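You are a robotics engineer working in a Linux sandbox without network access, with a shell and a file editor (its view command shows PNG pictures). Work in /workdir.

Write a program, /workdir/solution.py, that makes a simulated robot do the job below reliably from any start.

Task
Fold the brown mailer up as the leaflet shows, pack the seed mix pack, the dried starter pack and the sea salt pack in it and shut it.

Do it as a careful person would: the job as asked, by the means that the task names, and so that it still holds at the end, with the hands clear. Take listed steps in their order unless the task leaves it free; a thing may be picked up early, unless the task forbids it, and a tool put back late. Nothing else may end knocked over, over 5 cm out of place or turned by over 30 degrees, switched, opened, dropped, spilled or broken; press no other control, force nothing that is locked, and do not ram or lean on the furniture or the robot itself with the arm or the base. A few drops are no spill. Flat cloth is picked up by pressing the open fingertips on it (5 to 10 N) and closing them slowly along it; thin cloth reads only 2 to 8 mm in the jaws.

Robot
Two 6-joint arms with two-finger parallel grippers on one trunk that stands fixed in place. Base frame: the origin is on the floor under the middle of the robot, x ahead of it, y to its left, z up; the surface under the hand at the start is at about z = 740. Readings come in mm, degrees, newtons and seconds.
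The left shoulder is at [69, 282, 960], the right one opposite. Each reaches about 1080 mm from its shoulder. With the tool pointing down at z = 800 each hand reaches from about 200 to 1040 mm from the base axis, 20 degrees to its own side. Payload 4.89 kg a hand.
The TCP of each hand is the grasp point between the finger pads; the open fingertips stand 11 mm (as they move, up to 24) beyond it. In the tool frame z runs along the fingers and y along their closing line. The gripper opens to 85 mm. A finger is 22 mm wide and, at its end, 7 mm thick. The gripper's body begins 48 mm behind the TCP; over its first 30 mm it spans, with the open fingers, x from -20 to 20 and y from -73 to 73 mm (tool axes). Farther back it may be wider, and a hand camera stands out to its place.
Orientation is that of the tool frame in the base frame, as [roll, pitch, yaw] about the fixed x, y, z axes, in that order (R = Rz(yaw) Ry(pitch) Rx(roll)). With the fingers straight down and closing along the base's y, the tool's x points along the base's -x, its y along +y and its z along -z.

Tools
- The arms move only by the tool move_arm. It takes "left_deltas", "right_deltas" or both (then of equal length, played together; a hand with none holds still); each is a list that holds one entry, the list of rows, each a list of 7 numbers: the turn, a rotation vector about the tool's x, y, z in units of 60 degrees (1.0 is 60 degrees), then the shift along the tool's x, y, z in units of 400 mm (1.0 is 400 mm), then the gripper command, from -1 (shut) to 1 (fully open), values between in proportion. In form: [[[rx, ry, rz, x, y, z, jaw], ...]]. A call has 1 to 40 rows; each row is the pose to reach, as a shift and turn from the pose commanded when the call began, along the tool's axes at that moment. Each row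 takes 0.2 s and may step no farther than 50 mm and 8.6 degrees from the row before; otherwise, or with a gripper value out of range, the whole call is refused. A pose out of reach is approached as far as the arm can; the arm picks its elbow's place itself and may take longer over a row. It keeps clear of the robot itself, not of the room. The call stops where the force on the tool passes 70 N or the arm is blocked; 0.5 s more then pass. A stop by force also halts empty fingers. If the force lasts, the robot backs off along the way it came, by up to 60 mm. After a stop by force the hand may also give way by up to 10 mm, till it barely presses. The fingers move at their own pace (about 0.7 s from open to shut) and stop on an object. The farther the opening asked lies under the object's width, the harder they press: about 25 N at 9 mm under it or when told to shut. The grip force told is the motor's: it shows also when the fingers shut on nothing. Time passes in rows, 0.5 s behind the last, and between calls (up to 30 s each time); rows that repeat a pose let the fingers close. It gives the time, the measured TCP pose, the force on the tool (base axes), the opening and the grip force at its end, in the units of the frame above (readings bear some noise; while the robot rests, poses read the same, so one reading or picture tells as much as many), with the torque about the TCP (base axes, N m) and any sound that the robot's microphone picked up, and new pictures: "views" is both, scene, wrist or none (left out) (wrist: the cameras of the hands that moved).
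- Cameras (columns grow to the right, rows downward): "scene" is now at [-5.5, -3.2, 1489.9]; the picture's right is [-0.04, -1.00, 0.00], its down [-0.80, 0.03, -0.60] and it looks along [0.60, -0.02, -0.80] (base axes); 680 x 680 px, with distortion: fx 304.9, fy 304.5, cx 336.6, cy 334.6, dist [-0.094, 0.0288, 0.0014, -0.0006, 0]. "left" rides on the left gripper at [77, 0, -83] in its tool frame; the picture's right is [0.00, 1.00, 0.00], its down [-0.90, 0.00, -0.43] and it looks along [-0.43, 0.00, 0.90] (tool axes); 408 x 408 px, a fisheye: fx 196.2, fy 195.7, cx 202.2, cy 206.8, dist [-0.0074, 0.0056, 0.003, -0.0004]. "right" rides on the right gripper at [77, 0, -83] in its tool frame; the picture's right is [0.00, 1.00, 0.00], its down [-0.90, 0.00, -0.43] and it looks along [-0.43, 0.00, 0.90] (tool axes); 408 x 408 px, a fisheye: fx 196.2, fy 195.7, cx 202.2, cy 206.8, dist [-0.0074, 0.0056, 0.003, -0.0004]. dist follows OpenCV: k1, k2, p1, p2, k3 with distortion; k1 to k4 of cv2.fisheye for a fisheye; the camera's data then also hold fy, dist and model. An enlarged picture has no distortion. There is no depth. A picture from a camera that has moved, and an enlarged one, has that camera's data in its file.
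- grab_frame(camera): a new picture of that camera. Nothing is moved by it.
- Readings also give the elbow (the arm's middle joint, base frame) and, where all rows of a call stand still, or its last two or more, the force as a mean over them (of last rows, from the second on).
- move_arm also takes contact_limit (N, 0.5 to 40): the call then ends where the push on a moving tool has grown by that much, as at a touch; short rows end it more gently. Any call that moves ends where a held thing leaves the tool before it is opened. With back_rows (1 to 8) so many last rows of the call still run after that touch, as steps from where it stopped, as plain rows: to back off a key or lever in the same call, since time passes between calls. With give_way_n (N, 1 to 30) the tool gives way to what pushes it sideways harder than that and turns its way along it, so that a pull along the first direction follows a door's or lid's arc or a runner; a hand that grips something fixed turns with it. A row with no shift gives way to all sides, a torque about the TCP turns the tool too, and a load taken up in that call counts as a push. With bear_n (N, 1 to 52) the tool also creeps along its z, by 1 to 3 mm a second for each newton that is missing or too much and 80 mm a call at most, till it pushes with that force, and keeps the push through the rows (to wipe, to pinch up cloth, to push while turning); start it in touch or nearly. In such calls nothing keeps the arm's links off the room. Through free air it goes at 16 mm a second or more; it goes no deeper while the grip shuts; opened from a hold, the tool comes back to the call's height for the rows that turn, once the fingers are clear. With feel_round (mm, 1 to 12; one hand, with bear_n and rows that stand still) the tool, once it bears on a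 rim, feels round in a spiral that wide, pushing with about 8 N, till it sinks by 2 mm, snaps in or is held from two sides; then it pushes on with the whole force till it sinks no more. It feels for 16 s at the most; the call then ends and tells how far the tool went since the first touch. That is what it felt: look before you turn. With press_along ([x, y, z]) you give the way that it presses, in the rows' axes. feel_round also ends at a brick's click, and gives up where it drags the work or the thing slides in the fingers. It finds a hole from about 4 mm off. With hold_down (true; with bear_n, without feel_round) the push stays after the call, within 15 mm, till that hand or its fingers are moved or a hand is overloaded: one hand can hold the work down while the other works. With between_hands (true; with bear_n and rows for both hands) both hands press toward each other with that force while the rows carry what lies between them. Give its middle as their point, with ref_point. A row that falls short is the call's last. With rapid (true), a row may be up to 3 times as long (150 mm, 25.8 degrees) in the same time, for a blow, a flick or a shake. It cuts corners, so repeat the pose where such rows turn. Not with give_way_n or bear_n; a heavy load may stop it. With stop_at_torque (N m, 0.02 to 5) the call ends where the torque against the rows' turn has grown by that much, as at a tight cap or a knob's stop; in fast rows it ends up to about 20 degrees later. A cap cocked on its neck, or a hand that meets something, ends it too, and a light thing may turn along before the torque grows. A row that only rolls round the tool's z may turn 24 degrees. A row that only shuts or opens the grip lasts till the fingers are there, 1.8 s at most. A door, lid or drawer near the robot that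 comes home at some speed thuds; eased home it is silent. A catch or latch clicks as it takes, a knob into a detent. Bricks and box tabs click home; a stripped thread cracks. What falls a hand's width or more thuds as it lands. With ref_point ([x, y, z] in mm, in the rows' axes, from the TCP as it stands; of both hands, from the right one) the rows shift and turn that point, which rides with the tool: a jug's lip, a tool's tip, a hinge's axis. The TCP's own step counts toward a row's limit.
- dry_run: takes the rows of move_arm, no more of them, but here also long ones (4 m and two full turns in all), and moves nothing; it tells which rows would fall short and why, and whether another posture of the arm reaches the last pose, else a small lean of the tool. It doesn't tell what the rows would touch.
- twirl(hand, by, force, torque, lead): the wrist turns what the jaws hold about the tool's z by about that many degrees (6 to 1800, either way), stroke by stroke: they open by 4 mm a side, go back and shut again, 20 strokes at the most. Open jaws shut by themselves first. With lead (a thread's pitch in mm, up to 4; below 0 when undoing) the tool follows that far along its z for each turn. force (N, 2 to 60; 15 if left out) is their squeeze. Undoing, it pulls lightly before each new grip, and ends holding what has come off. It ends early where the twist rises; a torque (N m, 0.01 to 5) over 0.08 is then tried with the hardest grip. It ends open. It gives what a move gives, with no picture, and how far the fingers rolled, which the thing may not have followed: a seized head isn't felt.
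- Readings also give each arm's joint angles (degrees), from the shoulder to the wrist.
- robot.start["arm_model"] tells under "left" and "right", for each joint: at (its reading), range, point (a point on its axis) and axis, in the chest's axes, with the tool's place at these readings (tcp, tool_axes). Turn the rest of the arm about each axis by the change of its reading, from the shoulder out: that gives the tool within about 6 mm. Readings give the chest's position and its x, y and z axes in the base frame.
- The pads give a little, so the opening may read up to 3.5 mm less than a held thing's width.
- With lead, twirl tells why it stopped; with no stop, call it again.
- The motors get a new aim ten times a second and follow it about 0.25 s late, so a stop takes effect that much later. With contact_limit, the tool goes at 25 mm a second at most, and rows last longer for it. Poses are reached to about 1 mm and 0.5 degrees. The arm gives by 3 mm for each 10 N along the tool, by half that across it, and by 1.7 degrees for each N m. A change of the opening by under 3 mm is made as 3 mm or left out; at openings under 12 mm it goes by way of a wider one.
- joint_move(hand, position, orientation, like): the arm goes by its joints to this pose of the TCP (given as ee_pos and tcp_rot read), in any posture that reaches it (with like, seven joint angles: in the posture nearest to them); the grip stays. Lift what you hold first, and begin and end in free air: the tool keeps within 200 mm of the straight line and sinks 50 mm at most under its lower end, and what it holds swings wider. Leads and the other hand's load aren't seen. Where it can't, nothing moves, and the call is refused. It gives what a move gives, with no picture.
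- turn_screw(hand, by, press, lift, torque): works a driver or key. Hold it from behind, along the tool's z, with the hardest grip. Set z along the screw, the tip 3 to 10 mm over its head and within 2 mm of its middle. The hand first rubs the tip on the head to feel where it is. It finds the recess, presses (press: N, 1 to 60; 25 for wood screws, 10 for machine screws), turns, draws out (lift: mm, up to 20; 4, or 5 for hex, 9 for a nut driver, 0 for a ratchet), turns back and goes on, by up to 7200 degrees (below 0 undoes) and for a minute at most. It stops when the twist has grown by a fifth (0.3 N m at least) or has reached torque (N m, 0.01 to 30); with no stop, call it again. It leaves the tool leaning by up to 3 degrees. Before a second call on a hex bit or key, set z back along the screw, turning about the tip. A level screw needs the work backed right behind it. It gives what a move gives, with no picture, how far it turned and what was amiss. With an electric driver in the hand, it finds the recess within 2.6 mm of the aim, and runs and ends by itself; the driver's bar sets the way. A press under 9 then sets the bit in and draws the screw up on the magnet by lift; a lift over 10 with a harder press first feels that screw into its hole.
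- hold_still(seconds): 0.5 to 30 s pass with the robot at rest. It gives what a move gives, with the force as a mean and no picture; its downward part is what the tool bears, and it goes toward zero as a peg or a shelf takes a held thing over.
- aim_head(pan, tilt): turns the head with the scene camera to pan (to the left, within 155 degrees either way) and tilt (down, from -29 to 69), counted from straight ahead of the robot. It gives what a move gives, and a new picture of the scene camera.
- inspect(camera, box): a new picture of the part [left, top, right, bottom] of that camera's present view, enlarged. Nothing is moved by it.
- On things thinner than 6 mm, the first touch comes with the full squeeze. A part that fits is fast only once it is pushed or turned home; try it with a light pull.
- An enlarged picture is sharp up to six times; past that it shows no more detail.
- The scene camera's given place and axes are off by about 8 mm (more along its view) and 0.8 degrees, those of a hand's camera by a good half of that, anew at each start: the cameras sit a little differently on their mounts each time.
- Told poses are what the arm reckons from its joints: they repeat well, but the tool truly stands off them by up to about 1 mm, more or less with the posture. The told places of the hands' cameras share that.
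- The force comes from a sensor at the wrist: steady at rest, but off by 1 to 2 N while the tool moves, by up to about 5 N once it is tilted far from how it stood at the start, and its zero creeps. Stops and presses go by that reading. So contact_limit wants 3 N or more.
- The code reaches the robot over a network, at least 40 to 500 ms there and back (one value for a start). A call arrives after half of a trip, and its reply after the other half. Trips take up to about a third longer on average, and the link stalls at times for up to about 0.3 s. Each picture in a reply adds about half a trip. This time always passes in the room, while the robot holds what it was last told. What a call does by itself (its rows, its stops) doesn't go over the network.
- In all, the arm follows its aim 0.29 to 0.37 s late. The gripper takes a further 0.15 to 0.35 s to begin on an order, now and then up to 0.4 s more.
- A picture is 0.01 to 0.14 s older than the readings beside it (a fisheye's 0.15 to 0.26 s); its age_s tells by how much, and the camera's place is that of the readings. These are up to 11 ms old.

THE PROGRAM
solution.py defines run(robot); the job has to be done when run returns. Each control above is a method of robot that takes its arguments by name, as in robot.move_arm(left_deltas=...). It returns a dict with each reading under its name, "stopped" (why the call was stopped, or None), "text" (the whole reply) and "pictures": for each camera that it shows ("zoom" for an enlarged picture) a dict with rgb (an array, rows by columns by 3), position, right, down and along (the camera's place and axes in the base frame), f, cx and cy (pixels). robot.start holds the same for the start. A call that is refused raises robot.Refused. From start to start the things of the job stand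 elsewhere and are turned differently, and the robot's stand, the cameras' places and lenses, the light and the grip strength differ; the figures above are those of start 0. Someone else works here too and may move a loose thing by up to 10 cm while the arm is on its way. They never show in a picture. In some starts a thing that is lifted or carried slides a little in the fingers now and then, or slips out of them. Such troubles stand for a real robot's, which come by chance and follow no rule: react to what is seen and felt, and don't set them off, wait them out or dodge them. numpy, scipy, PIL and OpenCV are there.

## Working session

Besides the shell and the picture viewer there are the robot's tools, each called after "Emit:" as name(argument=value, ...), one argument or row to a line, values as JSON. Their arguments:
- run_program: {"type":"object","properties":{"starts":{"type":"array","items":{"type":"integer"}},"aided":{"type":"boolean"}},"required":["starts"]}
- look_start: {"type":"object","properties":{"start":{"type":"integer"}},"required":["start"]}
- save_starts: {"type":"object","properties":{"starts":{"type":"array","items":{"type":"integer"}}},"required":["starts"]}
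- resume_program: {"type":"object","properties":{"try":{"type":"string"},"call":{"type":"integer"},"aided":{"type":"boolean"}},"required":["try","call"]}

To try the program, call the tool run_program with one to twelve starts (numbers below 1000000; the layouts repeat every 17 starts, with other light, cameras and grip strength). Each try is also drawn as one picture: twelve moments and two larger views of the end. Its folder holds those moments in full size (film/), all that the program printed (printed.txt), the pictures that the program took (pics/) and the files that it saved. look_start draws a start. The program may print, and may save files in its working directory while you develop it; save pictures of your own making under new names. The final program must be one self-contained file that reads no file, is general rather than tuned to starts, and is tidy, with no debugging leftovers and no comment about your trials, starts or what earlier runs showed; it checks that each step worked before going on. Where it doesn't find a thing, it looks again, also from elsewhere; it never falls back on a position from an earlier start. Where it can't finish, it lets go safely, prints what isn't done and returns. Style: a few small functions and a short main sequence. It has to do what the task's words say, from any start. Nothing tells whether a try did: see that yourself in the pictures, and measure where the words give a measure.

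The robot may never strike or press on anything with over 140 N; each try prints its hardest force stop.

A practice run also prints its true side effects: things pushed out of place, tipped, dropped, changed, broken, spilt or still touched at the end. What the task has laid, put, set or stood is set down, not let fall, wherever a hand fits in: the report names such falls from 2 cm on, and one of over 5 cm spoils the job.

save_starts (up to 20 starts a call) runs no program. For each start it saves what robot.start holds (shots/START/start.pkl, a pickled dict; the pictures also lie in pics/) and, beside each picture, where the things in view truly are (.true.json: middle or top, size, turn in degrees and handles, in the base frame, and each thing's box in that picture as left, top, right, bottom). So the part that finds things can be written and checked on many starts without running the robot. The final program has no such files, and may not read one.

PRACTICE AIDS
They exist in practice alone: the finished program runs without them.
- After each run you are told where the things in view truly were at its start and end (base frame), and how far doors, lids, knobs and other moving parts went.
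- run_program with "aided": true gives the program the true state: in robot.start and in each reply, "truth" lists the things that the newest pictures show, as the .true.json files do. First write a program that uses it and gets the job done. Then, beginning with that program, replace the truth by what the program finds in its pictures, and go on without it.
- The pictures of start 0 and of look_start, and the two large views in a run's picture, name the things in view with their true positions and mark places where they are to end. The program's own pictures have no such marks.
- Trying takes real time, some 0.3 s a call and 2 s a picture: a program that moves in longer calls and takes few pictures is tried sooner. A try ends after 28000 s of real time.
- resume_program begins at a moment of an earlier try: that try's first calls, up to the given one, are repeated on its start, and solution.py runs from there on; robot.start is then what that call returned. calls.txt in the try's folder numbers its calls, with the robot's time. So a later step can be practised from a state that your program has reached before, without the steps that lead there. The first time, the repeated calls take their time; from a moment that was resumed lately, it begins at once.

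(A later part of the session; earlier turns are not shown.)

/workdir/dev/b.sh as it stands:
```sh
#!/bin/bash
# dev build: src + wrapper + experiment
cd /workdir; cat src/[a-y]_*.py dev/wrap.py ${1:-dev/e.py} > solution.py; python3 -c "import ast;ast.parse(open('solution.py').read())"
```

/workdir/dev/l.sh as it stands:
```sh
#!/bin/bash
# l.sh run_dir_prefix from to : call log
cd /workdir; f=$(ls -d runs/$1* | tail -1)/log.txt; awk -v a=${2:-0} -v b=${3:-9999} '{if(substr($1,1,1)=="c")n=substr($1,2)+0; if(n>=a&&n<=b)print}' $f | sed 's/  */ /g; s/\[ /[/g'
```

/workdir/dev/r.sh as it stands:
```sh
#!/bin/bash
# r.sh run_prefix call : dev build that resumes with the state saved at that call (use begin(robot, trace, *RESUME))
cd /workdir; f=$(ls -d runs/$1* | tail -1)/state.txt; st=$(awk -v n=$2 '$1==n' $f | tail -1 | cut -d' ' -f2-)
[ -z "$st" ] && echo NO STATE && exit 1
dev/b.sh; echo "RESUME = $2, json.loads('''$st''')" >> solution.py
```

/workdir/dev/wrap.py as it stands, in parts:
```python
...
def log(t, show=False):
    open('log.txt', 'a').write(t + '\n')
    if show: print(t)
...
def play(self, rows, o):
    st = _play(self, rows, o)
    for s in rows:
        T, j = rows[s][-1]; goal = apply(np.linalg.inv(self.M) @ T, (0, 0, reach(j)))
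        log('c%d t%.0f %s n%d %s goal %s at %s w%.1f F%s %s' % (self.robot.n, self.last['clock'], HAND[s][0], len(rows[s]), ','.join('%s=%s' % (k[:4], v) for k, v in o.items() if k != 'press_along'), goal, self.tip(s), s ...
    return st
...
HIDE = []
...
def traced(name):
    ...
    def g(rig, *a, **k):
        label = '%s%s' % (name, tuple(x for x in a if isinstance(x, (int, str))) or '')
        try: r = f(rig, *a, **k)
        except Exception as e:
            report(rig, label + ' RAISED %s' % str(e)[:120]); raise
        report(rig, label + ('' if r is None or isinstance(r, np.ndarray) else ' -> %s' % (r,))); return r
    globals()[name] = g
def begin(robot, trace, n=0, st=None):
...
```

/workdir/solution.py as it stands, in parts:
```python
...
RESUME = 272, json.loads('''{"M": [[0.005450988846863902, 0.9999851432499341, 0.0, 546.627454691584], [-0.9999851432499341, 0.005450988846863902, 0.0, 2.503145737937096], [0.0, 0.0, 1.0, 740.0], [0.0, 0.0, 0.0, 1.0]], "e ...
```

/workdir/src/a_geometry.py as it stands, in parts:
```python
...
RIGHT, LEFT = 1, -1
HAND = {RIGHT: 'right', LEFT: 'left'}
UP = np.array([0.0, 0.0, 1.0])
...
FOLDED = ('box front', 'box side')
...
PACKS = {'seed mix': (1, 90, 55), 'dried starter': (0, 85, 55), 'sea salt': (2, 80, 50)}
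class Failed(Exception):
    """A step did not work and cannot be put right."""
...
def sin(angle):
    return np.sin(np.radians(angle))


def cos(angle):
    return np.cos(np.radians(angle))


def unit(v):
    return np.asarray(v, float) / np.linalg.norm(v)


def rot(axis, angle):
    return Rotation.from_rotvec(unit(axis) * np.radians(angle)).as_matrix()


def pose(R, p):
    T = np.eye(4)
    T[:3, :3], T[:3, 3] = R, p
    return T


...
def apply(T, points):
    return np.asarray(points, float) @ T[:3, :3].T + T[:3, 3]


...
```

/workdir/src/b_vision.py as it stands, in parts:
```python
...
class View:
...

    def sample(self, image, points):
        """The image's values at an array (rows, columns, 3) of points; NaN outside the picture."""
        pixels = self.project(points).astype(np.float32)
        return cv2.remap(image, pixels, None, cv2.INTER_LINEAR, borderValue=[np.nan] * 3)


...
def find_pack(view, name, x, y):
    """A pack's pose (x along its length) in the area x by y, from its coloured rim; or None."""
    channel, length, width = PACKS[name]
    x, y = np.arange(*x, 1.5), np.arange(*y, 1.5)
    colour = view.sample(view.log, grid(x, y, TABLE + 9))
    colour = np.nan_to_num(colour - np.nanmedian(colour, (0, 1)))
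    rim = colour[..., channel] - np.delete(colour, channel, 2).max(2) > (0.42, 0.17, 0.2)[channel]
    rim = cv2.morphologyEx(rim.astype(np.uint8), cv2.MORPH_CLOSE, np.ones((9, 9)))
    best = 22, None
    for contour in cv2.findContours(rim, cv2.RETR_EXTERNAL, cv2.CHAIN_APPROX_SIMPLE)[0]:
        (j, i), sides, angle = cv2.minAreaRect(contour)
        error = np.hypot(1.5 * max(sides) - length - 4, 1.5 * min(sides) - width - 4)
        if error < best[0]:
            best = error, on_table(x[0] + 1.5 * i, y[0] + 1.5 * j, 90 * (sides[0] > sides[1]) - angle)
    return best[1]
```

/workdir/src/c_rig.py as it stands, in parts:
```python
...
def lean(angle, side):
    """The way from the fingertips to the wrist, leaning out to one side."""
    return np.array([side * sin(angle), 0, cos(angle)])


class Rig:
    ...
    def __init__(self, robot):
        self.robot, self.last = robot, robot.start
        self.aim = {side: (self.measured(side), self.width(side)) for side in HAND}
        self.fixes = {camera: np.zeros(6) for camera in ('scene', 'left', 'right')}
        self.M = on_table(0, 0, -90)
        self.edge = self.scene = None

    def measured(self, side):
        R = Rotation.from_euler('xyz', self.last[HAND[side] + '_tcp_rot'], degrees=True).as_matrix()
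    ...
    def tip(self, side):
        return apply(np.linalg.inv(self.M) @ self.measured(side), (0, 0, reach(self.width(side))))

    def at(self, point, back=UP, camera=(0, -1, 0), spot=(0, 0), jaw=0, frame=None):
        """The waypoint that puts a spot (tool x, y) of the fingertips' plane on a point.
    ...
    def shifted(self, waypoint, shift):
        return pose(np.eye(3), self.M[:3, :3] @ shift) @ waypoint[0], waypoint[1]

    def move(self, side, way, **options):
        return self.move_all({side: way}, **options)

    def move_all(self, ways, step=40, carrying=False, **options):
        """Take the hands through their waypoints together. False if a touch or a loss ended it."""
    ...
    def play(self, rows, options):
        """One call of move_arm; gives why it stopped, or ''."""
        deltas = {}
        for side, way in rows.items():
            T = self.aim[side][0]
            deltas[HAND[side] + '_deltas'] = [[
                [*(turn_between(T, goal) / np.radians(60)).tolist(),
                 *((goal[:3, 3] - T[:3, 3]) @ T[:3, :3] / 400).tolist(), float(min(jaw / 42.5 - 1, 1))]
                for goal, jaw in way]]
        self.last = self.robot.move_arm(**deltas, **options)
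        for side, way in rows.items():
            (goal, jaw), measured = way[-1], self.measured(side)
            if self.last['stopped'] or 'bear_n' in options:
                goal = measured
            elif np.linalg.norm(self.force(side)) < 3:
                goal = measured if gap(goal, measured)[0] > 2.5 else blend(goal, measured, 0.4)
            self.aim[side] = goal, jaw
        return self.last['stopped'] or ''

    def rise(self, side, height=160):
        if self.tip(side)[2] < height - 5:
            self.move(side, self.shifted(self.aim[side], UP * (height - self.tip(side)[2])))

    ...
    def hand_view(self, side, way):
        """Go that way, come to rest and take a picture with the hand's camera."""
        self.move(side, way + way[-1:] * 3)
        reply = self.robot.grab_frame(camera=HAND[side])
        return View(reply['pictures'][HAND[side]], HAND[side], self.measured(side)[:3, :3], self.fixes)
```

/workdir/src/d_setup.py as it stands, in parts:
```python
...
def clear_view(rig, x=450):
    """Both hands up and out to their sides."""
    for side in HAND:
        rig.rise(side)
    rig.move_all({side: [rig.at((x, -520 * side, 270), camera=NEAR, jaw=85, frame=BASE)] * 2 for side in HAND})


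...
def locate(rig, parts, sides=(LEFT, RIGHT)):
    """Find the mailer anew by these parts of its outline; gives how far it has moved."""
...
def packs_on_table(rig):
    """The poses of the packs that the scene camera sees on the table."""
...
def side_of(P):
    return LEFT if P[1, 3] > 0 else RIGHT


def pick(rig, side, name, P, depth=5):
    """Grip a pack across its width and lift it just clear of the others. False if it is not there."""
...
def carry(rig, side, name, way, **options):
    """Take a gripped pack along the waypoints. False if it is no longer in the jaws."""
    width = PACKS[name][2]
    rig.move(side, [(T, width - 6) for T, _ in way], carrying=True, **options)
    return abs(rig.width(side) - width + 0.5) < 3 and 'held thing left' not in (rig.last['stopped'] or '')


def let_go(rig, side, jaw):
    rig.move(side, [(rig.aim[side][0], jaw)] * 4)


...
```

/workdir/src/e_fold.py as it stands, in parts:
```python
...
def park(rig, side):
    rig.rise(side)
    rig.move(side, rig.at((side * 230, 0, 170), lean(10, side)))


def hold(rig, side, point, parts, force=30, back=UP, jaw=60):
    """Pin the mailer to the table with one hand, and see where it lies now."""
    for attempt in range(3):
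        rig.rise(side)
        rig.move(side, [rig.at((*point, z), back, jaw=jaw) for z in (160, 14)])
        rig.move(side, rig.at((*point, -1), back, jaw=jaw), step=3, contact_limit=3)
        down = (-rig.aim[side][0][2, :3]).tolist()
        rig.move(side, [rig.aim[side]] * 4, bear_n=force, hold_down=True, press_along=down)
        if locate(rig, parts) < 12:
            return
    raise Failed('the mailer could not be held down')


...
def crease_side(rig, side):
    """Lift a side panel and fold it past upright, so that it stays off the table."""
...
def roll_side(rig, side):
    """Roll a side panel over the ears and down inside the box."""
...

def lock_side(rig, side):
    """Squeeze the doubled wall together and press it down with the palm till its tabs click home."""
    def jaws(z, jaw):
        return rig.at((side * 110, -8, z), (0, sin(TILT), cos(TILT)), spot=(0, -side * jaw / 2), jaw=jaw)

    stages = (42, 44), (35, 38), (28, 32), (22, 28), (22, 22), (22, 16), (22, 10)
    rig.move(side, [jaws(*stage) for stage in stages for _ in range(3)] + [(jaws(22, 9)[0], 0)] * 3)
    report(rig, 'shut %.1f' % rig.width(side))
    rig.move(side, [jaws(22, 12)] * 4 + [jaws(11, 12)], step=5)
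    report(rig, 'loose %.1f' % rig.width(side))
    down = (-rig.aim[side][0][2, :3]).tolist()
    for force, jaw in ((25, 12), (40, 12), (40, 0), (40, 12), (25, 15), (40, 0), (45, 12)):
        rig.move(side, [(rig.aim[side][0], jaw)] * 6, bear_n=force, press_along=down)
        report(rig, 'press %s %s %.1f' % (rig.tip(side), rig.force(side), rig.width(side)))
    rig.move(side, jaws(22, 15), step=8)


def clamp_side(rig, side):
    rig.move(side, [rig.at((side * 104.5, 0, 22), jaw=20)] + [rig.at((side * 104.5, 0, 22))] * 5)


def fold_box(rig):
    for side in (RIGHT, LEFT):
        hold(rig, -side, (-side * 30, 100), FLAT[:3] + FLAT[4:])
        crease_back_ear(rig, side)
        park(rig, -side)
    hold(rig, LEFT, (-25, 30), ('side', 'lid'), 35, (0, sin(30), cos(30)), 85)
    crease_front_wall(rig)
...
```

```bash
cd /workdir; python3 - <<'E'
s=open('src/e_fold.py').read()
a=s.index('def lock_side'); b=s.index('def clamp_side')
s=s[:a]+'''def lock_side(rig, side):
    """Squeeze the doubled wall together and press it down with the palm till its tabs click home."""
    def jaws(z, jaw):
        return rig.at((side * 110, -15, z), (0, sin(12), cos(12)), spot=(0, -side * jaw / 2), jaw=jaw)

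    def shut(z):
        return [(jaws(z, 9)[0], 0)] * 3

    rig.clicks = 0
    stages = (42, 44), (35, 38), (28, 32), (22, 28), (22, 22), (22, 16), (22, 10)
    rig.move(side, [jaws(*stage) for stage in stages for _ in range(3)] + shut(22))
    for z in (12, 20, 12, 20):
        if rig.width(side) > 11:
            rig.move(side, shut(z))
    rig.move(side, shut(11), step=5)
    for attempt in range(5):
        for jaw in (0, 12):
            rig.press(side, 38, jaw, rows=6)
        if rig.clicks:
            break
    rig.press(side, 30, 15, rows=6)
    rig.move(side, [jaws(22, 16)] * 2, step=8)
    if not rig.clicks:
        raise Failed('the tabs of a side wall would not click home')


'''+s[b:]
s=s.replace('''        down = (-rig.aim[side][0][2, :3]).tolist()
        rig.move(side, [rig.aim[side]] * 4, bear_n=force, hold_down=True, press_along=down)
''','''        rig.press(side, force, jaw, hold_down=True)
''')
open('src/e_fold.py','w').write(s)
s=open('src/c_rig.py').read()
s=s.replace('''    def rise(self''','''    def press(self, side, force, jaw, rows=4, **options):
        """Bear straight down with this force from where the hand stands."""
        T = self.aim[side][0]
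        self.play({side: [(T, jaw)] * rows}, dict(options, bear_n=force, press_along=(-T[2, :3]).tolist()))

    def rise(self''')
s=s.replace('''        for side, way in rows.items():
            (goal, jaw)''','''        self.clicks += self.last['text'].partition('heard:')[2].count('click')
        for side, way in rows.items():
            (goal, jaw)''')
s=s.replace("        self.edge = self.scene = None\n","        self.edge = self.scene = None\n        self.clicks = 0\n")
open('src/c_rig.py','w').write(s)
E
cat > src/f_pack.py <<'E'
# ---------------------------------------------------------------- packing

def packs_in_box(rig, side):
    """The poses of the packs that a hand's camera sees inside the box."""
    rig.rise(side)
    view = rig.hand_view(side, [rig.at((side * 200, 0, 160), jaw=85), rig.at((0, 3, 150), jaw=85)])
    x, y = rig.M[:2, 3]
    seen = {name: find_pack(view, name, (x - 75, x + 75), (y - 115, y + 115)) for name in PACKS}
    park(rig, side)
    return {name: P for name, P in seen.items() if P is not None}


def put_in(rig, side, name, P, place):
    """Carry a pack over the side wall and set it down at its place across the box."""
    width, tilt = PACKS[name][2], 16 * np.sign(place)

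    def over(x, z, tilt=tilt):
        return rig.at((x, 3, z + width / 2 * abs(sin(tilt))), lean(tilt, LEFT), jaw=width)

    if not pick(rig, side, name, P, 5 if place else 7):
        return let_go(rig, side, width + 24)
    x, y, _ = apply(np.linalg.inv(rig.M), P[:3, 3])
    way = [over(side * 250, 30, 0), over(side * 230, 105), over(0.6 * place, 105), over(0.9 * place, 45)]
    if abs(x) < 250:
        way.insert(0, rig.at((side * 250, y, 30), jaw=width))
    if carry(rig, side, name, way, step=25):
        carry(rig, side, name, [over(place, 8.3 if place else 20.5)], step=6, contact_limit=10)
    let_go(rig, side, width + 4)
    if abs(rig.tip(side)[0]) < 100:
        rig.move(side, [(over(x, z)[0], width + 4) for x, z in ((0.9 * place, 45), (0.5 * place, 150))], step=15)


def pack_box(rig):
    for name, place in zip(PACKS, (58, -58, 0)):
        side = LEFT
        for attempt in range(4):
            clear_view(rig)
            locate(rig, FOLDED)
            P = packs_on_table(rig).get(name)
            if P is not None:
                side = side_of(P)
                put_in(rig, side, name, P, place)
            if name in packs_in_box(rig, side):
                break
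        else:
            raise Failed(f'the {name} pack is not in the box')


E
cat > src/g_lid.py <<'E'
# ---------------------------------------------------------------- shutting the lid

def lid_point(x, along, inside, tilt):
    """A point of the lid, this far along it from its hinge and off it inward, the lid tilted forward."""
    return np.array([x, 65.5 - along * sin(tilt) - inside * cos(tilt), 72.4 + along * cos(tilt) - inside * sin(tilt)])


def flap_point(x, along, bend, tilt, outside=1.4):
    return lid_point(x, 124.6 + along * cos(bend) + outside * sin(bend), along * sin(bend) - outside * cos(bend), tilt)


def at_wing(rig, side, bend, jaw=0, tilt=0, back=0):
    """The waypoint for pinching a wing of the lid from its upper, outer edge."""
    R = rot((1, 0, 0), tilt)
    out = R @ (side * cos(bend), -sin(bend), 0)
    to_wrist = out * sin(26) + R @ UP * cos(26)
    return rig.at(lid_point(side * 97, 80, -1, tilt) + 42 * out + back * to_wrist, to_wrist, out, jaw=jaw)


def take_wing(rig, side):
    for attempt in range(3):
        rig.rise(side, 290)
        rig.move(side, [at_wing(rig, side, 0, 50, back=back) for back in (120, 60, 0)])
        rig.move(side, [at_wing(rig, side, 0, 20)] * 2 + [at_wing(rig, side, 0)] * 5)
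        if 1.5 < rig.width(side) < 6:
            return
        rig.move(side, [at_wing(rig, side, 0, 85)] * 4 + [at_wing(rig, side, 0, 85, back=120)])
    raise Failed('a wing of the lid could not be taken')


def crease_flap(rig):
    """Fold the tuck flap forward while the left hand steadies the lid."""
    def finger(bend, off=0):
        spot = 11 if bend < 90 else 11 - (bend - 90) * 2.2, -6
        return rig.at(flap_point(-75, 50, bend, -0.5, 1.4 + off), lean(15, RIGHT), spot=spot)

    rig.move(RIGHT, [rig.at((150, 20, 300), lean(15, RIGHT)), rig.shifted(finger(0, 15), (15, 0, 55)), finger(0, 15)])
    rig.move(RIGHT, [finger(bend) for bend in range(0, 101, 10)], step=10)
    rig.move(RIGHT, [finger(bend) for bend in range(90, 29, -10)] + [rig.shifted(finger(30), (20, 0, 60))], step=12)
    rig.move(RIGHT, rig.at((200, 66, 310), lean(20, RIGHT)))


def lower_lid(rig):
    """Fold both wings in, shifting the box to where the wrists have room, and bring the lid half down."""
    shift = np.array([0, max(590 - rig.M[0, 3], 20), 0])
    rig.move_all({side: [rig.shifted(at_wing(rig, side, bend), shift * bend / 91) for bend in range(7, 92, 6)]
                  for side in HAND})
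    rig.M = rig.M @ pose(np.eye(3), shift)
    rig.move_all({side: [at_wing(rig, side, 91, tilt=tilt) for tilt in range(2, 47, 4)] for side in HAND})


def leave_wing(rig, side):
    rig.move(side, [at_wing(rig, side, 91, 16, 46)] * 4)
    clear = at_wing(rig, side, 91, 16, 46, back=85)
    rig.move(side, [clear, rig.shifted(clear, (side * 60, 0, 40)), rig.at((side * 170, -60, 230), lean(30, side))], step=25)


def start_wings(rig):
    """Let go of the wings one by one and push the lid on, so that the side walls keep them in."""
    def finger(tilt, off=0):
        return rig.at(lid_point(20, 105, -1.4 - off, tilt), lean(25, RIGHT), spot=(11, -6))

    leave_wing(rig, RIGHT)
    rig.move(RIGHT, [finger(44, 50), finger(44, 14)])
    rig.move(RIGHT, finger(44, 3), step=4)
    leave_wing(rig, LEFT)
    rig.move(RIGHT, [finger(tilt) for tilt in range(46, 63, 4)], step=6)
    rig.move(RIGHT, [finger(tilt) for tilt in range(58, 33, -6)] + [finger(35, 30)], step=10)


def tuck_flap(rig):
    """With the right hand behind the box, fold the flap under and push the lid home with the left."""
    def backstop(y, z):
        return rig.at((5, y, z), (0.42, 0.38, 1), spot=(11, 0), jaw=85)

    def span(front, tilt, off=0):
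        """One fingertip at front, the other on the lid."""
        rear = lid_point(-10, 85, -1.4 - off, tilt)
        back = np.cross((1, 0, 0), unit(rear - front)) - (0.36, 0, 0)
        return rig.at((front + rear) / 2, back, (-1, 0, 0), (11, 0), np.linalg.norm(rear - front))

    def on_flap(bend, tilt, off=0, above=2):
        return span(flap_point(-10, 46, bend, tilt, 1.4 + off), tilt, above)

    rig.move(RIGHT, [backstop(95, 170), backstop(82, 42)])
    rig.move(RIGHT, backstop(67, 42), step=4)
    rig.move(LEFT, [rig.shifted(on_flap(45, 40), 70 * UP)] * 2 + [on_flap(45, 40, 8, 6)])
    rig.move(LEFT, [on_flap(bend, 46) for bend in (50, 60, 70, 80, 90, 98, 106, 113) for _ in range(2)], step=8)
    rig.move(LEFT, [on_flap(113, tilt, above=0) for tilt in (50, 54, 58, 61, 64)])
    home = (66, -60, 83), (69, -68, 82), (74, -76, 81), (80, -80, 80), (85, -82, 78), (90, -82, 76), (92, -82, 74)
    rig.move(LEFT, [span(np.array([-10.0, y, z]), tilt) for tilt, y, z in home], step=4)
    rig.move(LEFT, rig.shifted(rig.aim[LEFT], 30 * UP), step=6)
    rig.move(RIGHT, [backstop(85, 55), backstop(95, 170)])


def shut_lid(rig):
    clear_view(rig)
    locate(rig, FOLDED)
    take_wing(rig, LEFT)
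    crease_flap(rig)
    take_wing(rig, RIGHT)
    lower_lid(rig)
    start_wings(rig)
    tuck_flap(rig)
    for side in HAND:
        park(rig, side)


E
python3 - <<'E'
s=open('/workdir/src/b_vision.py').read()
s=s.replace("colour = np.nan_to_num(colour - np.nanmedian(colour, (0, 1)))","colour = np.nan_to_num(colour - view.grey())")
s=s.replace('''    def sample(self''','''    def grey(self):
        """The colour that grey things have in this picture."""
        lit = self.log.mean(2) > np.log(70)
        return np.median(self.log[lit & (self.brown < np.percentile(self.brown[lit], 40))], 0)

    def sample(self''')
open('/workdir/src/b_vision.py','w').write(s)
E
cat > dev/e.py <<'E'
def go(robot):
    rig = begin(robot, 'crease_side stand_walls roll_side lock_side put_in packs_in_box take_wing crease_flap lower_lid start_wings tuck_flap shut_lid', *RESUME)
    HIDE.append('ear')
    lock_side(rig, RIGHT)
    clamp_side(rig, RIGHT)
    crease_side(rig, LEFT)
    roll_side(rig, LEFT)
    lock_side(rig, LEFT)
    let_go(rig, RIGHT, 24)
    for side in HAND: park(rig, side)
    pack_box(rig); HIDE.extend(['outer','top','inner']); shut_lid(rig)
E
sed -i "s/' -> %s' % (r,)))/' -> %s' % (list(r) if isinstance(r, dict) else r,)))/" dev/wrap.py; dev/r.sh 050 272
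```

```text
(no output)
```

Emit:
resume_program(
  try="050_start2",
  call=272,
  aided=true,
)

```text
start 2: the program ran to its end; ended at 752 s after 150 calls; force stops 0; side effects: none; picture: runs/053_start2/film.png
truly, at the start (base frame, mm): brown mailer middle [689.0, 163.0, 741.0], turned 126.0 degrees; seed mix pack middle [760.0, 433.0, 748.0], turned -134.0 degrees; brown mailer inside top [686.0, 161.0, 743.0], turned 126.0 degrees; dried starter pack middle [639.0, 492.0, 748.0], turned 89.0 degrees; sea salt pack middle [631.0, -284.0, 748.0], turned -17.0 degrees; brown mailer left lid wing middle [602.0, -53.0, 741.0], turned to 0.0 degrees (shut 90.0, open 0.0); brown mailer right inner wall middle [558.0, 342.0, 741.0], turned to 0.0 degrees (shut 90.0, open 0.0); brown mailer tuck flap middle [453.0, -9.0, 741.0], turned to -0.0 degrees (shut 90.0, open 0.0); brown mailer lid middle [530.0, 47.0, 741.0], turned to -0.0 degrees (shut 90.0, open 0.0); brown mailer left back ear middle [689.0, -2.0, 741.0], turned to 0.0 degrees (shut 90.0, open 0.0); brown mailer right wall top middle [581.0, 311.0, 741.0], turned to 0.0 degrees (shut 90.0, open 0.0); brown mailer back wall middle [608.0, 105.0, 741.0], turned to -0.0 degrees (shut 90.0, open 0.0); brown mailer right outer wall middle [604.0, 280.0, 741.0], turned to 0.0 degrees (shut 90.0, open 0.0); brown mailer right front ear middle [689.0, 329.0, 741.0], turned to -0.0 degrees (shut 90.0, open 0.0); brown mailer right lid wing middle [456.0, 147.0, 741.0], turned to 0.0 degrees (shut 90.0, open 0.0); brown mailer left outer wall middle [774.0, 47.0, 741.0], turned to 0.0 degrees (shut 90.0, open 0.0)
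truly, at the end (base frame, mm): brown mailer middle [591.0, 3.0, 741.0], turned -91.0 degrees; seed mix pack middle [590.0, -56.0, 751.0], turned 179.0 degrees; brown mailer inside top [595.0, 2.0, 743.0], turned -91.0 degrees; dried starter pack middle [594.0, 63.0, 751.0], turned 178.0 degrees; sea salt pack middle [593.0, 3.0, 751.0], turned -1.0 degrees; brown mailer right wall top middle [588.0, -103.0, 813.0], turned to 85.8 degrees (shut 90.0, open 0.0); brown mailer left wall top middle [594.0, 108.0, 813.0], turned to 89.1 degrees (shut 90.0, open 0.0); brown mailer right outer wall middle [588.0, -106.0, 777.0], turned to 89.6 degrees (shut 90.0, open 0.0); brown mailer left outer wall middle [594.0, 111.0, 777.0], turned to 89.6 degrees (shut 90.0, open 0.0); brown mailer right lid wing middle [589.0, -95.0, 784.0], turned to 89.2 degrees (shut 90.0, open 0.0); brown mailer left lid wing middle [594.0, 100.0, 784.0], turned to 89.1 degrees (shut 90.0, open 0.0); brown mailer right inner wall middle [588.0, -99.0, 778.0], turned to 93.6 degrees (shut 90.0, open 0.0); brown mailer left inner wall middle [594.0, 104.0, 778.0], turned to 90.3 degrees (shut 90.0, open 0.0); brown mailer left front ear middle [558.0, 109.0, 776.0], turned to 89.6 degrees (shut 90.0, open 0.0); brown mailer right front ear middle [553.0, -102.0, 776.0], turned to 89.6 degrees (shut 90.0, open 0.0); brown mailer lid middle [591.0, 3.0, 811.0], turned to 90.2 degrees (shut 90.0, open 0.0)
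truly, parts that move: brown mailer left lid wing turns from 90 (shut) to 0 (open) degrees: 0 at the start, -0.6 to 91 on the way, 89.1 at the end; brown mailer right inner wall turns from 90 (shut) to 0 (open) degrees: 0 at the start, 0 to 123.1 on the way, 93.6 at the end; brown mailer tuck flap turns from 90 (shut) to 0 (open) degrees: -0 at the start, -0 to 110.2 on the way, 89.5 at the end; brown mailer lid turns from 90 (shut) to 0 (open) degrees: -0 at the start, -2.2 to 90.2 on the way, 90.2 at the end; brown mailer left back ear turns from 90 (shut) to 0 (open) degrees: 0 at the start, 0 to 94.6 on the way, 89.6 at the end; brown mailer right wall top turns from 90 (shut) to 0 (open) degrees: 0 at the start, 0 to 88.2 on the way, 85.8 at the end; brown mailer back wall turns from 90 (shut) to 0 (open) degrees: -0 at the start, -0 to 91.1 on the way, 91.1 at the end; brown mailer right outer wall turns from 90 (shut) to 0 (open) degrees: 0 at the start, 0 to 90.4 on the way, 89.6 at the end
   !! c279 heard: click, click
c282 t494 lock_side(1,) true in M [ 0.5 -2.6] -1.9 tilt 1 |BW=86 FW=87 RIW=92 ROW=90 RWT=87 tabr(100.4,0.7)
c298 t527 crease_side(-1,) true in M [-0.5 -2.6] 0.1 tilt 0 |BW=87 FW=88 LIW=19 LWT=5 RIW=93 ROW=90 RWT=87 tabr(101.6,0.7)
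c302 t537 roll_side(-1,) true in M [-0.5 -3.6] -0.0 tilt 0 |BW=87 LIW=45 LOW=90 LWT=76 RIW=93 ROW=90 RWT=87 tabr(101.5,0.7)
   !! c306 heard: click, click
c309 t552 lock_side(-1,) true in M [-1.5 -2.6] -0.0 tilt 0 |FW=89 LIW=90 LOW=90 LWT=89 RIW=93 ROW=90 RWT=87 tabr(101.5,0.8) tabl(100.4,0.5)
c331 t589 put_in(-1, 'seed mix', 58) true in M [ 0.6 -0.8] -0.0 tilt 0 |BW=89 FW=89 LWT=89 RIW=94 ROW=90 RWT=86 tabr(100.3,0.9)
c336 t596 packs_in_box(-1,) -> ['seed mix'] true in M [ 0.6 -0.8] -0.0 tilt 0 |BW=89 FW=89 LIW=90 LOW=90 LWT=89 RWT=86 tabl(100.4,0.5)
c354 t626 put_in(-1, 'dried starter', -58) true in M [ 0.7 -1. ] -0.1 tilt 0 |BW=89 FW=89 LIW=90 LOW=90 LWT=89 RWT=86 tabl(100.4,0.5)
c359 t633 packs_in_box(-1,) -> ['seed mix', 'dried starter'] true in M [ 0.7 -1. ] -0.1 tilt 0 |BW=89 FW=89 LIW=90 LOW=90 LWT=89 RWT=86 tabl(100.4,0.5)
c377 t659 put_in(1, 'sea salt', 0) true in M [ 0.8 -1. ] 0.1 tilt 0 |BW=89 FW=89 LIW=90 LOW=90 LWT=89 RIW=94 RWT=86 tabl(100.4,0.5)
c383 t667 packs_in_box(1,) -> ['seed mix', 'dried starter', 'sea salt'] true in M [ 0.8 -1. ] -0.1 tilt 0 |BW=89 FW=89 LWT=89 RIW=94 ROW=90 RWT=86 tabr(100.3,0.9)
c389 t677 take_wing(-1,) true in M [0.7 0.1] -0.1 tilt 0 |BW=89 FW=89 tabl(100.4,0.5)
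c394 t691 crease_flap true in M [0.6 2.1] -0.1 tilt 0 |BW=90 FW=89 TF=48 tabl(100.4,0.5)
c397 t698 take_wing(1,) true in M [0.6 2.1] 0.0 tilt 0 |TF=48 tabr(100.3,0.9) tabl(100.4,0.5)
c400 t705 lower_lid true in M [-0.1  4. ] -0.2 tilt 0 |LLW=91 RLW=91 TF=48 tabr(100.3,0.9) tabl(100.2,0.5)
c409 t726 start_wings true in M [1. 2.] -0.1 tilt 0 |BW=91 FW=90 LLW=88 L=42 RLW=88 TF=47 tabr(100.3,0.9)
c418 t746 tuck_flap true in M [-0.  1.] -0.1 tilt 0 |FW=89 LLW=89 L=90 RLW=89 TF=90 tabl(100.2,0.5)
c422 t752 shut_lid true in M [-0.  1.] -0.8 tilt 0 |LLW=89 L=90 RLW=89 tabr(100.3,0.9) tabl(100.2,0.5)
```

```bash
cd /workdir; cp -r src src_053; (dev/l.sh 050 118 131; dev/l.sh 050 196 214; dev/l.sh 050 254 267; dev/l.sh 053 389 400 ) | cut -c1-105 | sed 's/ goal.* at / /'
```

```text
c118 t179 r n8 [229.8 0.4 170.7] w0.0 F[0.6 -0.6 -0.9] 
c119 t181 l n8 [-230.4 -0.6 169.9] w0.0 F[-0.1 -0.7 -0.1] 
c120 t184 l n10 [-29.3 100.1 15.2] w60.4 F[-0.2 0.4 0. ] 
c121 t186 l n6 cont=3 [-29.1 100.7 3.3] w60.4 F[-0.3 1. 0.5] the force on the too
c122 t188 l n4 bear=30,hold=True [-28.9 100.7 2.7] w62.3 F[-1.3 -7.2 29.9] 
 fit [540.3 1.5] -90.8 share 0.82
c124 t192 r n12 [185.5 96.1 101.1] w0.0 F[0.2 -0.6 0.2] 
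c125 t193 r n3 [181.8 96.4 7. ] w0.0 F[0.4 -0.3 0.2] 
c126 t195 r n6 cont=3 [181.7 96.3 -0.5] w0.0 F[0.4 0.8 1.8] the force on the tool 
c127 t196 r n4 bear=1.5 [178.6 95.5 -0.7] w0.0 F[0.7 -0.3 1.6] 
c128 t198 r n3 bear=1.5 [177.6 96.1 -0.8] w0.0 F[0.8 -0.1 1.6] 
c129 t199 r n4 bear=1.5 [175.8 96. -0.8] w0.0 F[3.2 0.8 1.8] 
c130 t200 r n3 bear=1.5 [175.7 96.1 -0.7] w0.0 F[6.3 -0.8 0.4] 
c131 t203 r n8 [143.2 96.1 48.5] w0.0 F[1.4 -0.5 0.3] 
c196 t316 r n1 [29.5 -153. -13.3] w0.0 F[0.2 -0.4 0.3] 
c197 t318 r n4 [29.6 -149.3 -13.3] w0.0 F[0.3 -0.2 0.1] 
c198 t319 r n3 [30.5 -147.8 -12.8] w0.0 F[0.1 -0.5 -0.1] 
c199 t320 r n3 [29.5 -146.7 -13.3] w0.0 F[0.3 -0.5 0.1] 
c200 t322 r n3 [30.3 -145.3 -13.1] w0.0 F[0.5 -1.7 0.3] 
c201 t323 r n3 [30.4 -145. -13.1] w0.0 F[0.4 -4.1 0.3] 
c202 t325 r n5 [30.7 -138.6 14.2] w0.0 F[0.8 -6.9 -2.6] 
c203 t330 r n23 [29.1 -30. 37.6] w0.0 F[1.5 -5.7 7.2] 
c204 t333 r n11 [29.5 -110.8 50.7] w0.0 F[0.2 -0.1 0. ] 
c205 t334 r n3 [29.4 -111.3 160.1] w0.0 F[-0.1 -0.1 -0.3] 
c206 t337 r n6 [229.5 -0.6 169.3] w0.0 F[0.4 -0.6 0. ] 
c208 t337 crease_front_wall true in M [1.2 4.5] 0.7 tilt 0 |FW=71 LBE=90 RBE=89
 fit [545.7 0.7] -89.8 share 0.91
c210 t341 r n14 [149. -119.9 42.1] w0.0 F[0.9 -0.2 0.3] 
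c211 t347 r n23 [80. -69.1 42.6] w50.5 F[1.6 -0.2 -0.4] 
c212 t349 r n9 [80.3 -59.9 42. ] w11.8 F[1.1 -1.9 -0.3] 
c213 t354 r n20 [145.3 -69.3 100.3] w50.5 F[1.2 -0.4 -0.9] 
c214 t354 crease_front_ear(1,) true in M [0.7 1.3] 0.1 tilt 0 |FW=66 LBE=90 RBE=89 RFE=90
c254 t435 r n1 [254.3 -0.1 159.9] w0.0 F[2.2 -0.1 0.3] 
c255 t439 r n11 [24.2 0.3 14.9] w59.7 F[0.1 -0.2 0.3] 
c256 t441 r n6 cont=3 [24. 0.2 2.9] w60.0 F[-0.1 -0.1 1. ] the force on the tool ch
c257 t443 r n4 bear=35,hold=True [23.5 0.2 2.1] w62.3 F[1.3 -8.4 33.2] 
 fit [546.4 2.6] -89.7 share 0.47
 fit [546.6 2.5] -89.7 share 0.48
c260 t448 l n15 [-103.4 100.5 35.9] w85.1 F[-0.1 0.3 0.5] 
c261 t453 l n19 [-102.6 3.3 83.3] w85.5 F[-0.7 2.3 5.7] 
c262 t454 l n4 [-103.2 1.6 75.4] w85.5 F[-0.9 2.3 5. ] 
c263 t456 l n4 [-102.8 2.6 72.1] w68.8 F[-1.5 1. 9.8] 
c264 t458 l n4 [-103. 3.3 67.9] w53.2 F[-1.2 0.6 8.2] 
c265 t460 l n4 [-103.2 4.1 67.1] w39.1 F[-0.7 0.2 3.3] the held thing left the t
c266 t461 l n3 [-102.5 2.7 64.5] w39.5 F[-1.2 0.3 10.7] 
c267 t461 stand_walls true in M [0.5 0.4] -0.0 tilt 0 |BW=89 FW=81 LBE=93 LFE=92 L=-2 RBE=89 RFE=90 ROW=4
c389 t677 take_wing(-1,) true in M [0.7 0.1] -0.1 tilt 0 |BW=89 FW=89 tabl(100.4,0.5)
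c390 t682 r n18 [-81. 93.8 248.9] w0.0 F[0.8 -0.1 -0.4] 
c391 t685 r n14 [-81.2 7. 193.7] w0.0 F[0.8 1.8 2.9] 
c392 t689 r n14 [-60.7 53.6 303.1] w0.0 F[0.7 -0.5 -0.7] 
c393 t691 r n7 [200.5 66.3 309.7] w0.0 F[1. -0.5 -0.8] 
c394 t691 crease_flap true in M [0.6 2.1] -0.1 tilt 0 |BW=90 FW=89 TF=48 tabl(100.4,0.5)
c395 t695 r n16 [138.9 66.4 152.5] w49.8 F[1.5 -0.5 -0.2] 
c396 t698 r n7 [138.6 66.5 152.6] w2.7 F[1.4 -0.7 -0.7] 
c397 t698 take_wing(1,) true in M [0.6 2.1] 0.0 tilt 0 |TF=48 tabr(100.3,0.9) tabl(100.4,0.5)
c398 t702 r n15 [96.7 67. 152. ] w3.0 F[0.7 -0.4 -0.1] 
c398 t702 l n15 [-96.4 66.5 151.5] w2.7 F[-0.6 -0.3 -1.4] 
c399 t705 r n12 [96.5 -20.3 98.7] w3.0 F[1.8 1.4 3.9] 
c399 t705 l n12 [-96.5 -20.4 97.6] w2.7 F[0.7 -1.3 -2.5] 
c400 t705 lower_lid true in M [-0.1 4. ] -0.2 tilt 0 |LLW=91 RLW=91 TF=48 tabr(100.3,0.9) tabl(100.2,0.5)
```

```bash
cd /workdir; ls; wc -l src/*; cat src/a_geometry.py
```

```text
dev
geo.py
pics
runs
shots
solution.py
src
src_053
start0
   91 src/a_geometry.py
  164 src/b_vision.py
  117 src/c_rig.py
  207 src/d_setup.py
  218 src/e_fold.py
   48 src/f_pack.py
  108 src/g_lid.py
  953 total
"""Fold the brown mailer, pack the three packs in it and shut it.

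Lengths are in mm, angles in degrees. Most moves are given in the mailer's frame: its origin is
the middle of the mailer's floor on the table, x points to the right, y to the lid and z up.
A side is +1 (right) or -1 (left), for the mailer's halves and for the hands alike.
"""
import cv2
import numpy as np
from scipy.optimize import least_squares
from scipy.spatial.transform import Rotation

RIGHT, LEFT = 1, -1
HAND = {RIGHT: 'right', LEFT: 'left'}
UP = np.array([0.0, 0.0, 1.0])
TABLE = 740.0
CARD = 2.7
WALL = 74.0

# The right half of the mailer's outline, anticlockwise: (height, corners). The left half mirrors it.
OUTLINE = {
    'front wall': (CARD, [(14, -135), (103, -135)]),
    'front ear': (CARD, [(107, -133.5), (140, -131), (164, -118), (164, -71)]),
    'side': (CARD, [(186, -62), (255, -58), (255, -46), (258, -44), (258, -24), (255, -22),
                    (255, 22), (258, 24), (258, 44), (255, 46), (255, 58), (186, 62)]),
    'back ear': (CARD, [(164, 71), (164, 118), (140, 131), (125, 132)]),
    'lid': (CARD, [(125, 150), (140, 165), (158, 191), (158, 231), (97, 253), (91, 268), (91, 305),
                   (88, 314), (81, 321), (72, 324.5), (0, 324.5)]),
    'box front': (WALL, [(0, -66.7), (100, -66.7)]),
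    'box side': (WALL, [(109.4, -60), (109.4, 40)]),
}
FLAT = ('front wall', 'front ear', 'side', 'back ear', 'lid')
FOLDED = ('box front', 'box side')

# name: (colour channel of its rim, length, width)
PACKS = {'seed mix': (1, 90, 55), 'dried starter': (0, 85, 55), 'sea salt': (2, 80, 50)}


class Failed(Exception):
    """A step did not work and cannot be put right."""


# ---------------------------------------------------------------- geometry

def sin(angle):
    return np.sin(np.radians(angle))


def cos(angle):
    return np.cos(np.radians(angle))


def unit(v):
    return np.asarray(v, float) / np.linalg.norm(v)


def rot(axis, angle):
    return Rotation.from_rotvec(unit(axis) * np.radians(angle)).as_matrix()


def pose(R, p):
    T = np.eye(4)
    T[:3, :3], T[:3, 3] = R, p
    return T


def on_table(x, y, yaw):
    return pose(rot(UP, yaw), (x, y, TABLE))


def yaw_of(T):
    return np.degrees(np.arctan2(T[1, 0], T[0, 0]))


def apply(T, points):
    return np.asarray(points, float) @ T[:3, :3].T + T[:3, 3]


def turn_between(A, B):
    return Rotation.from_matrix(A[:3, :3].T @ B[:3, :3]).as_rotvec()


def gap(A, B):
    """Distance and angle between two poses."""
    return np.linalg.norm(A[:3, 3] - B[:3, 3]), np.degrees(np.linalg.norm(turn_between(A, B)))


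def blend(A, B, part):
    R = A[:3, :3] @ Rotation.from_rotvec(part * turn_between(A, B)).as_matrix()
    return pose(R, A[:3, 3] + part * (B[:3, 3] - A[:3, 3]))
```

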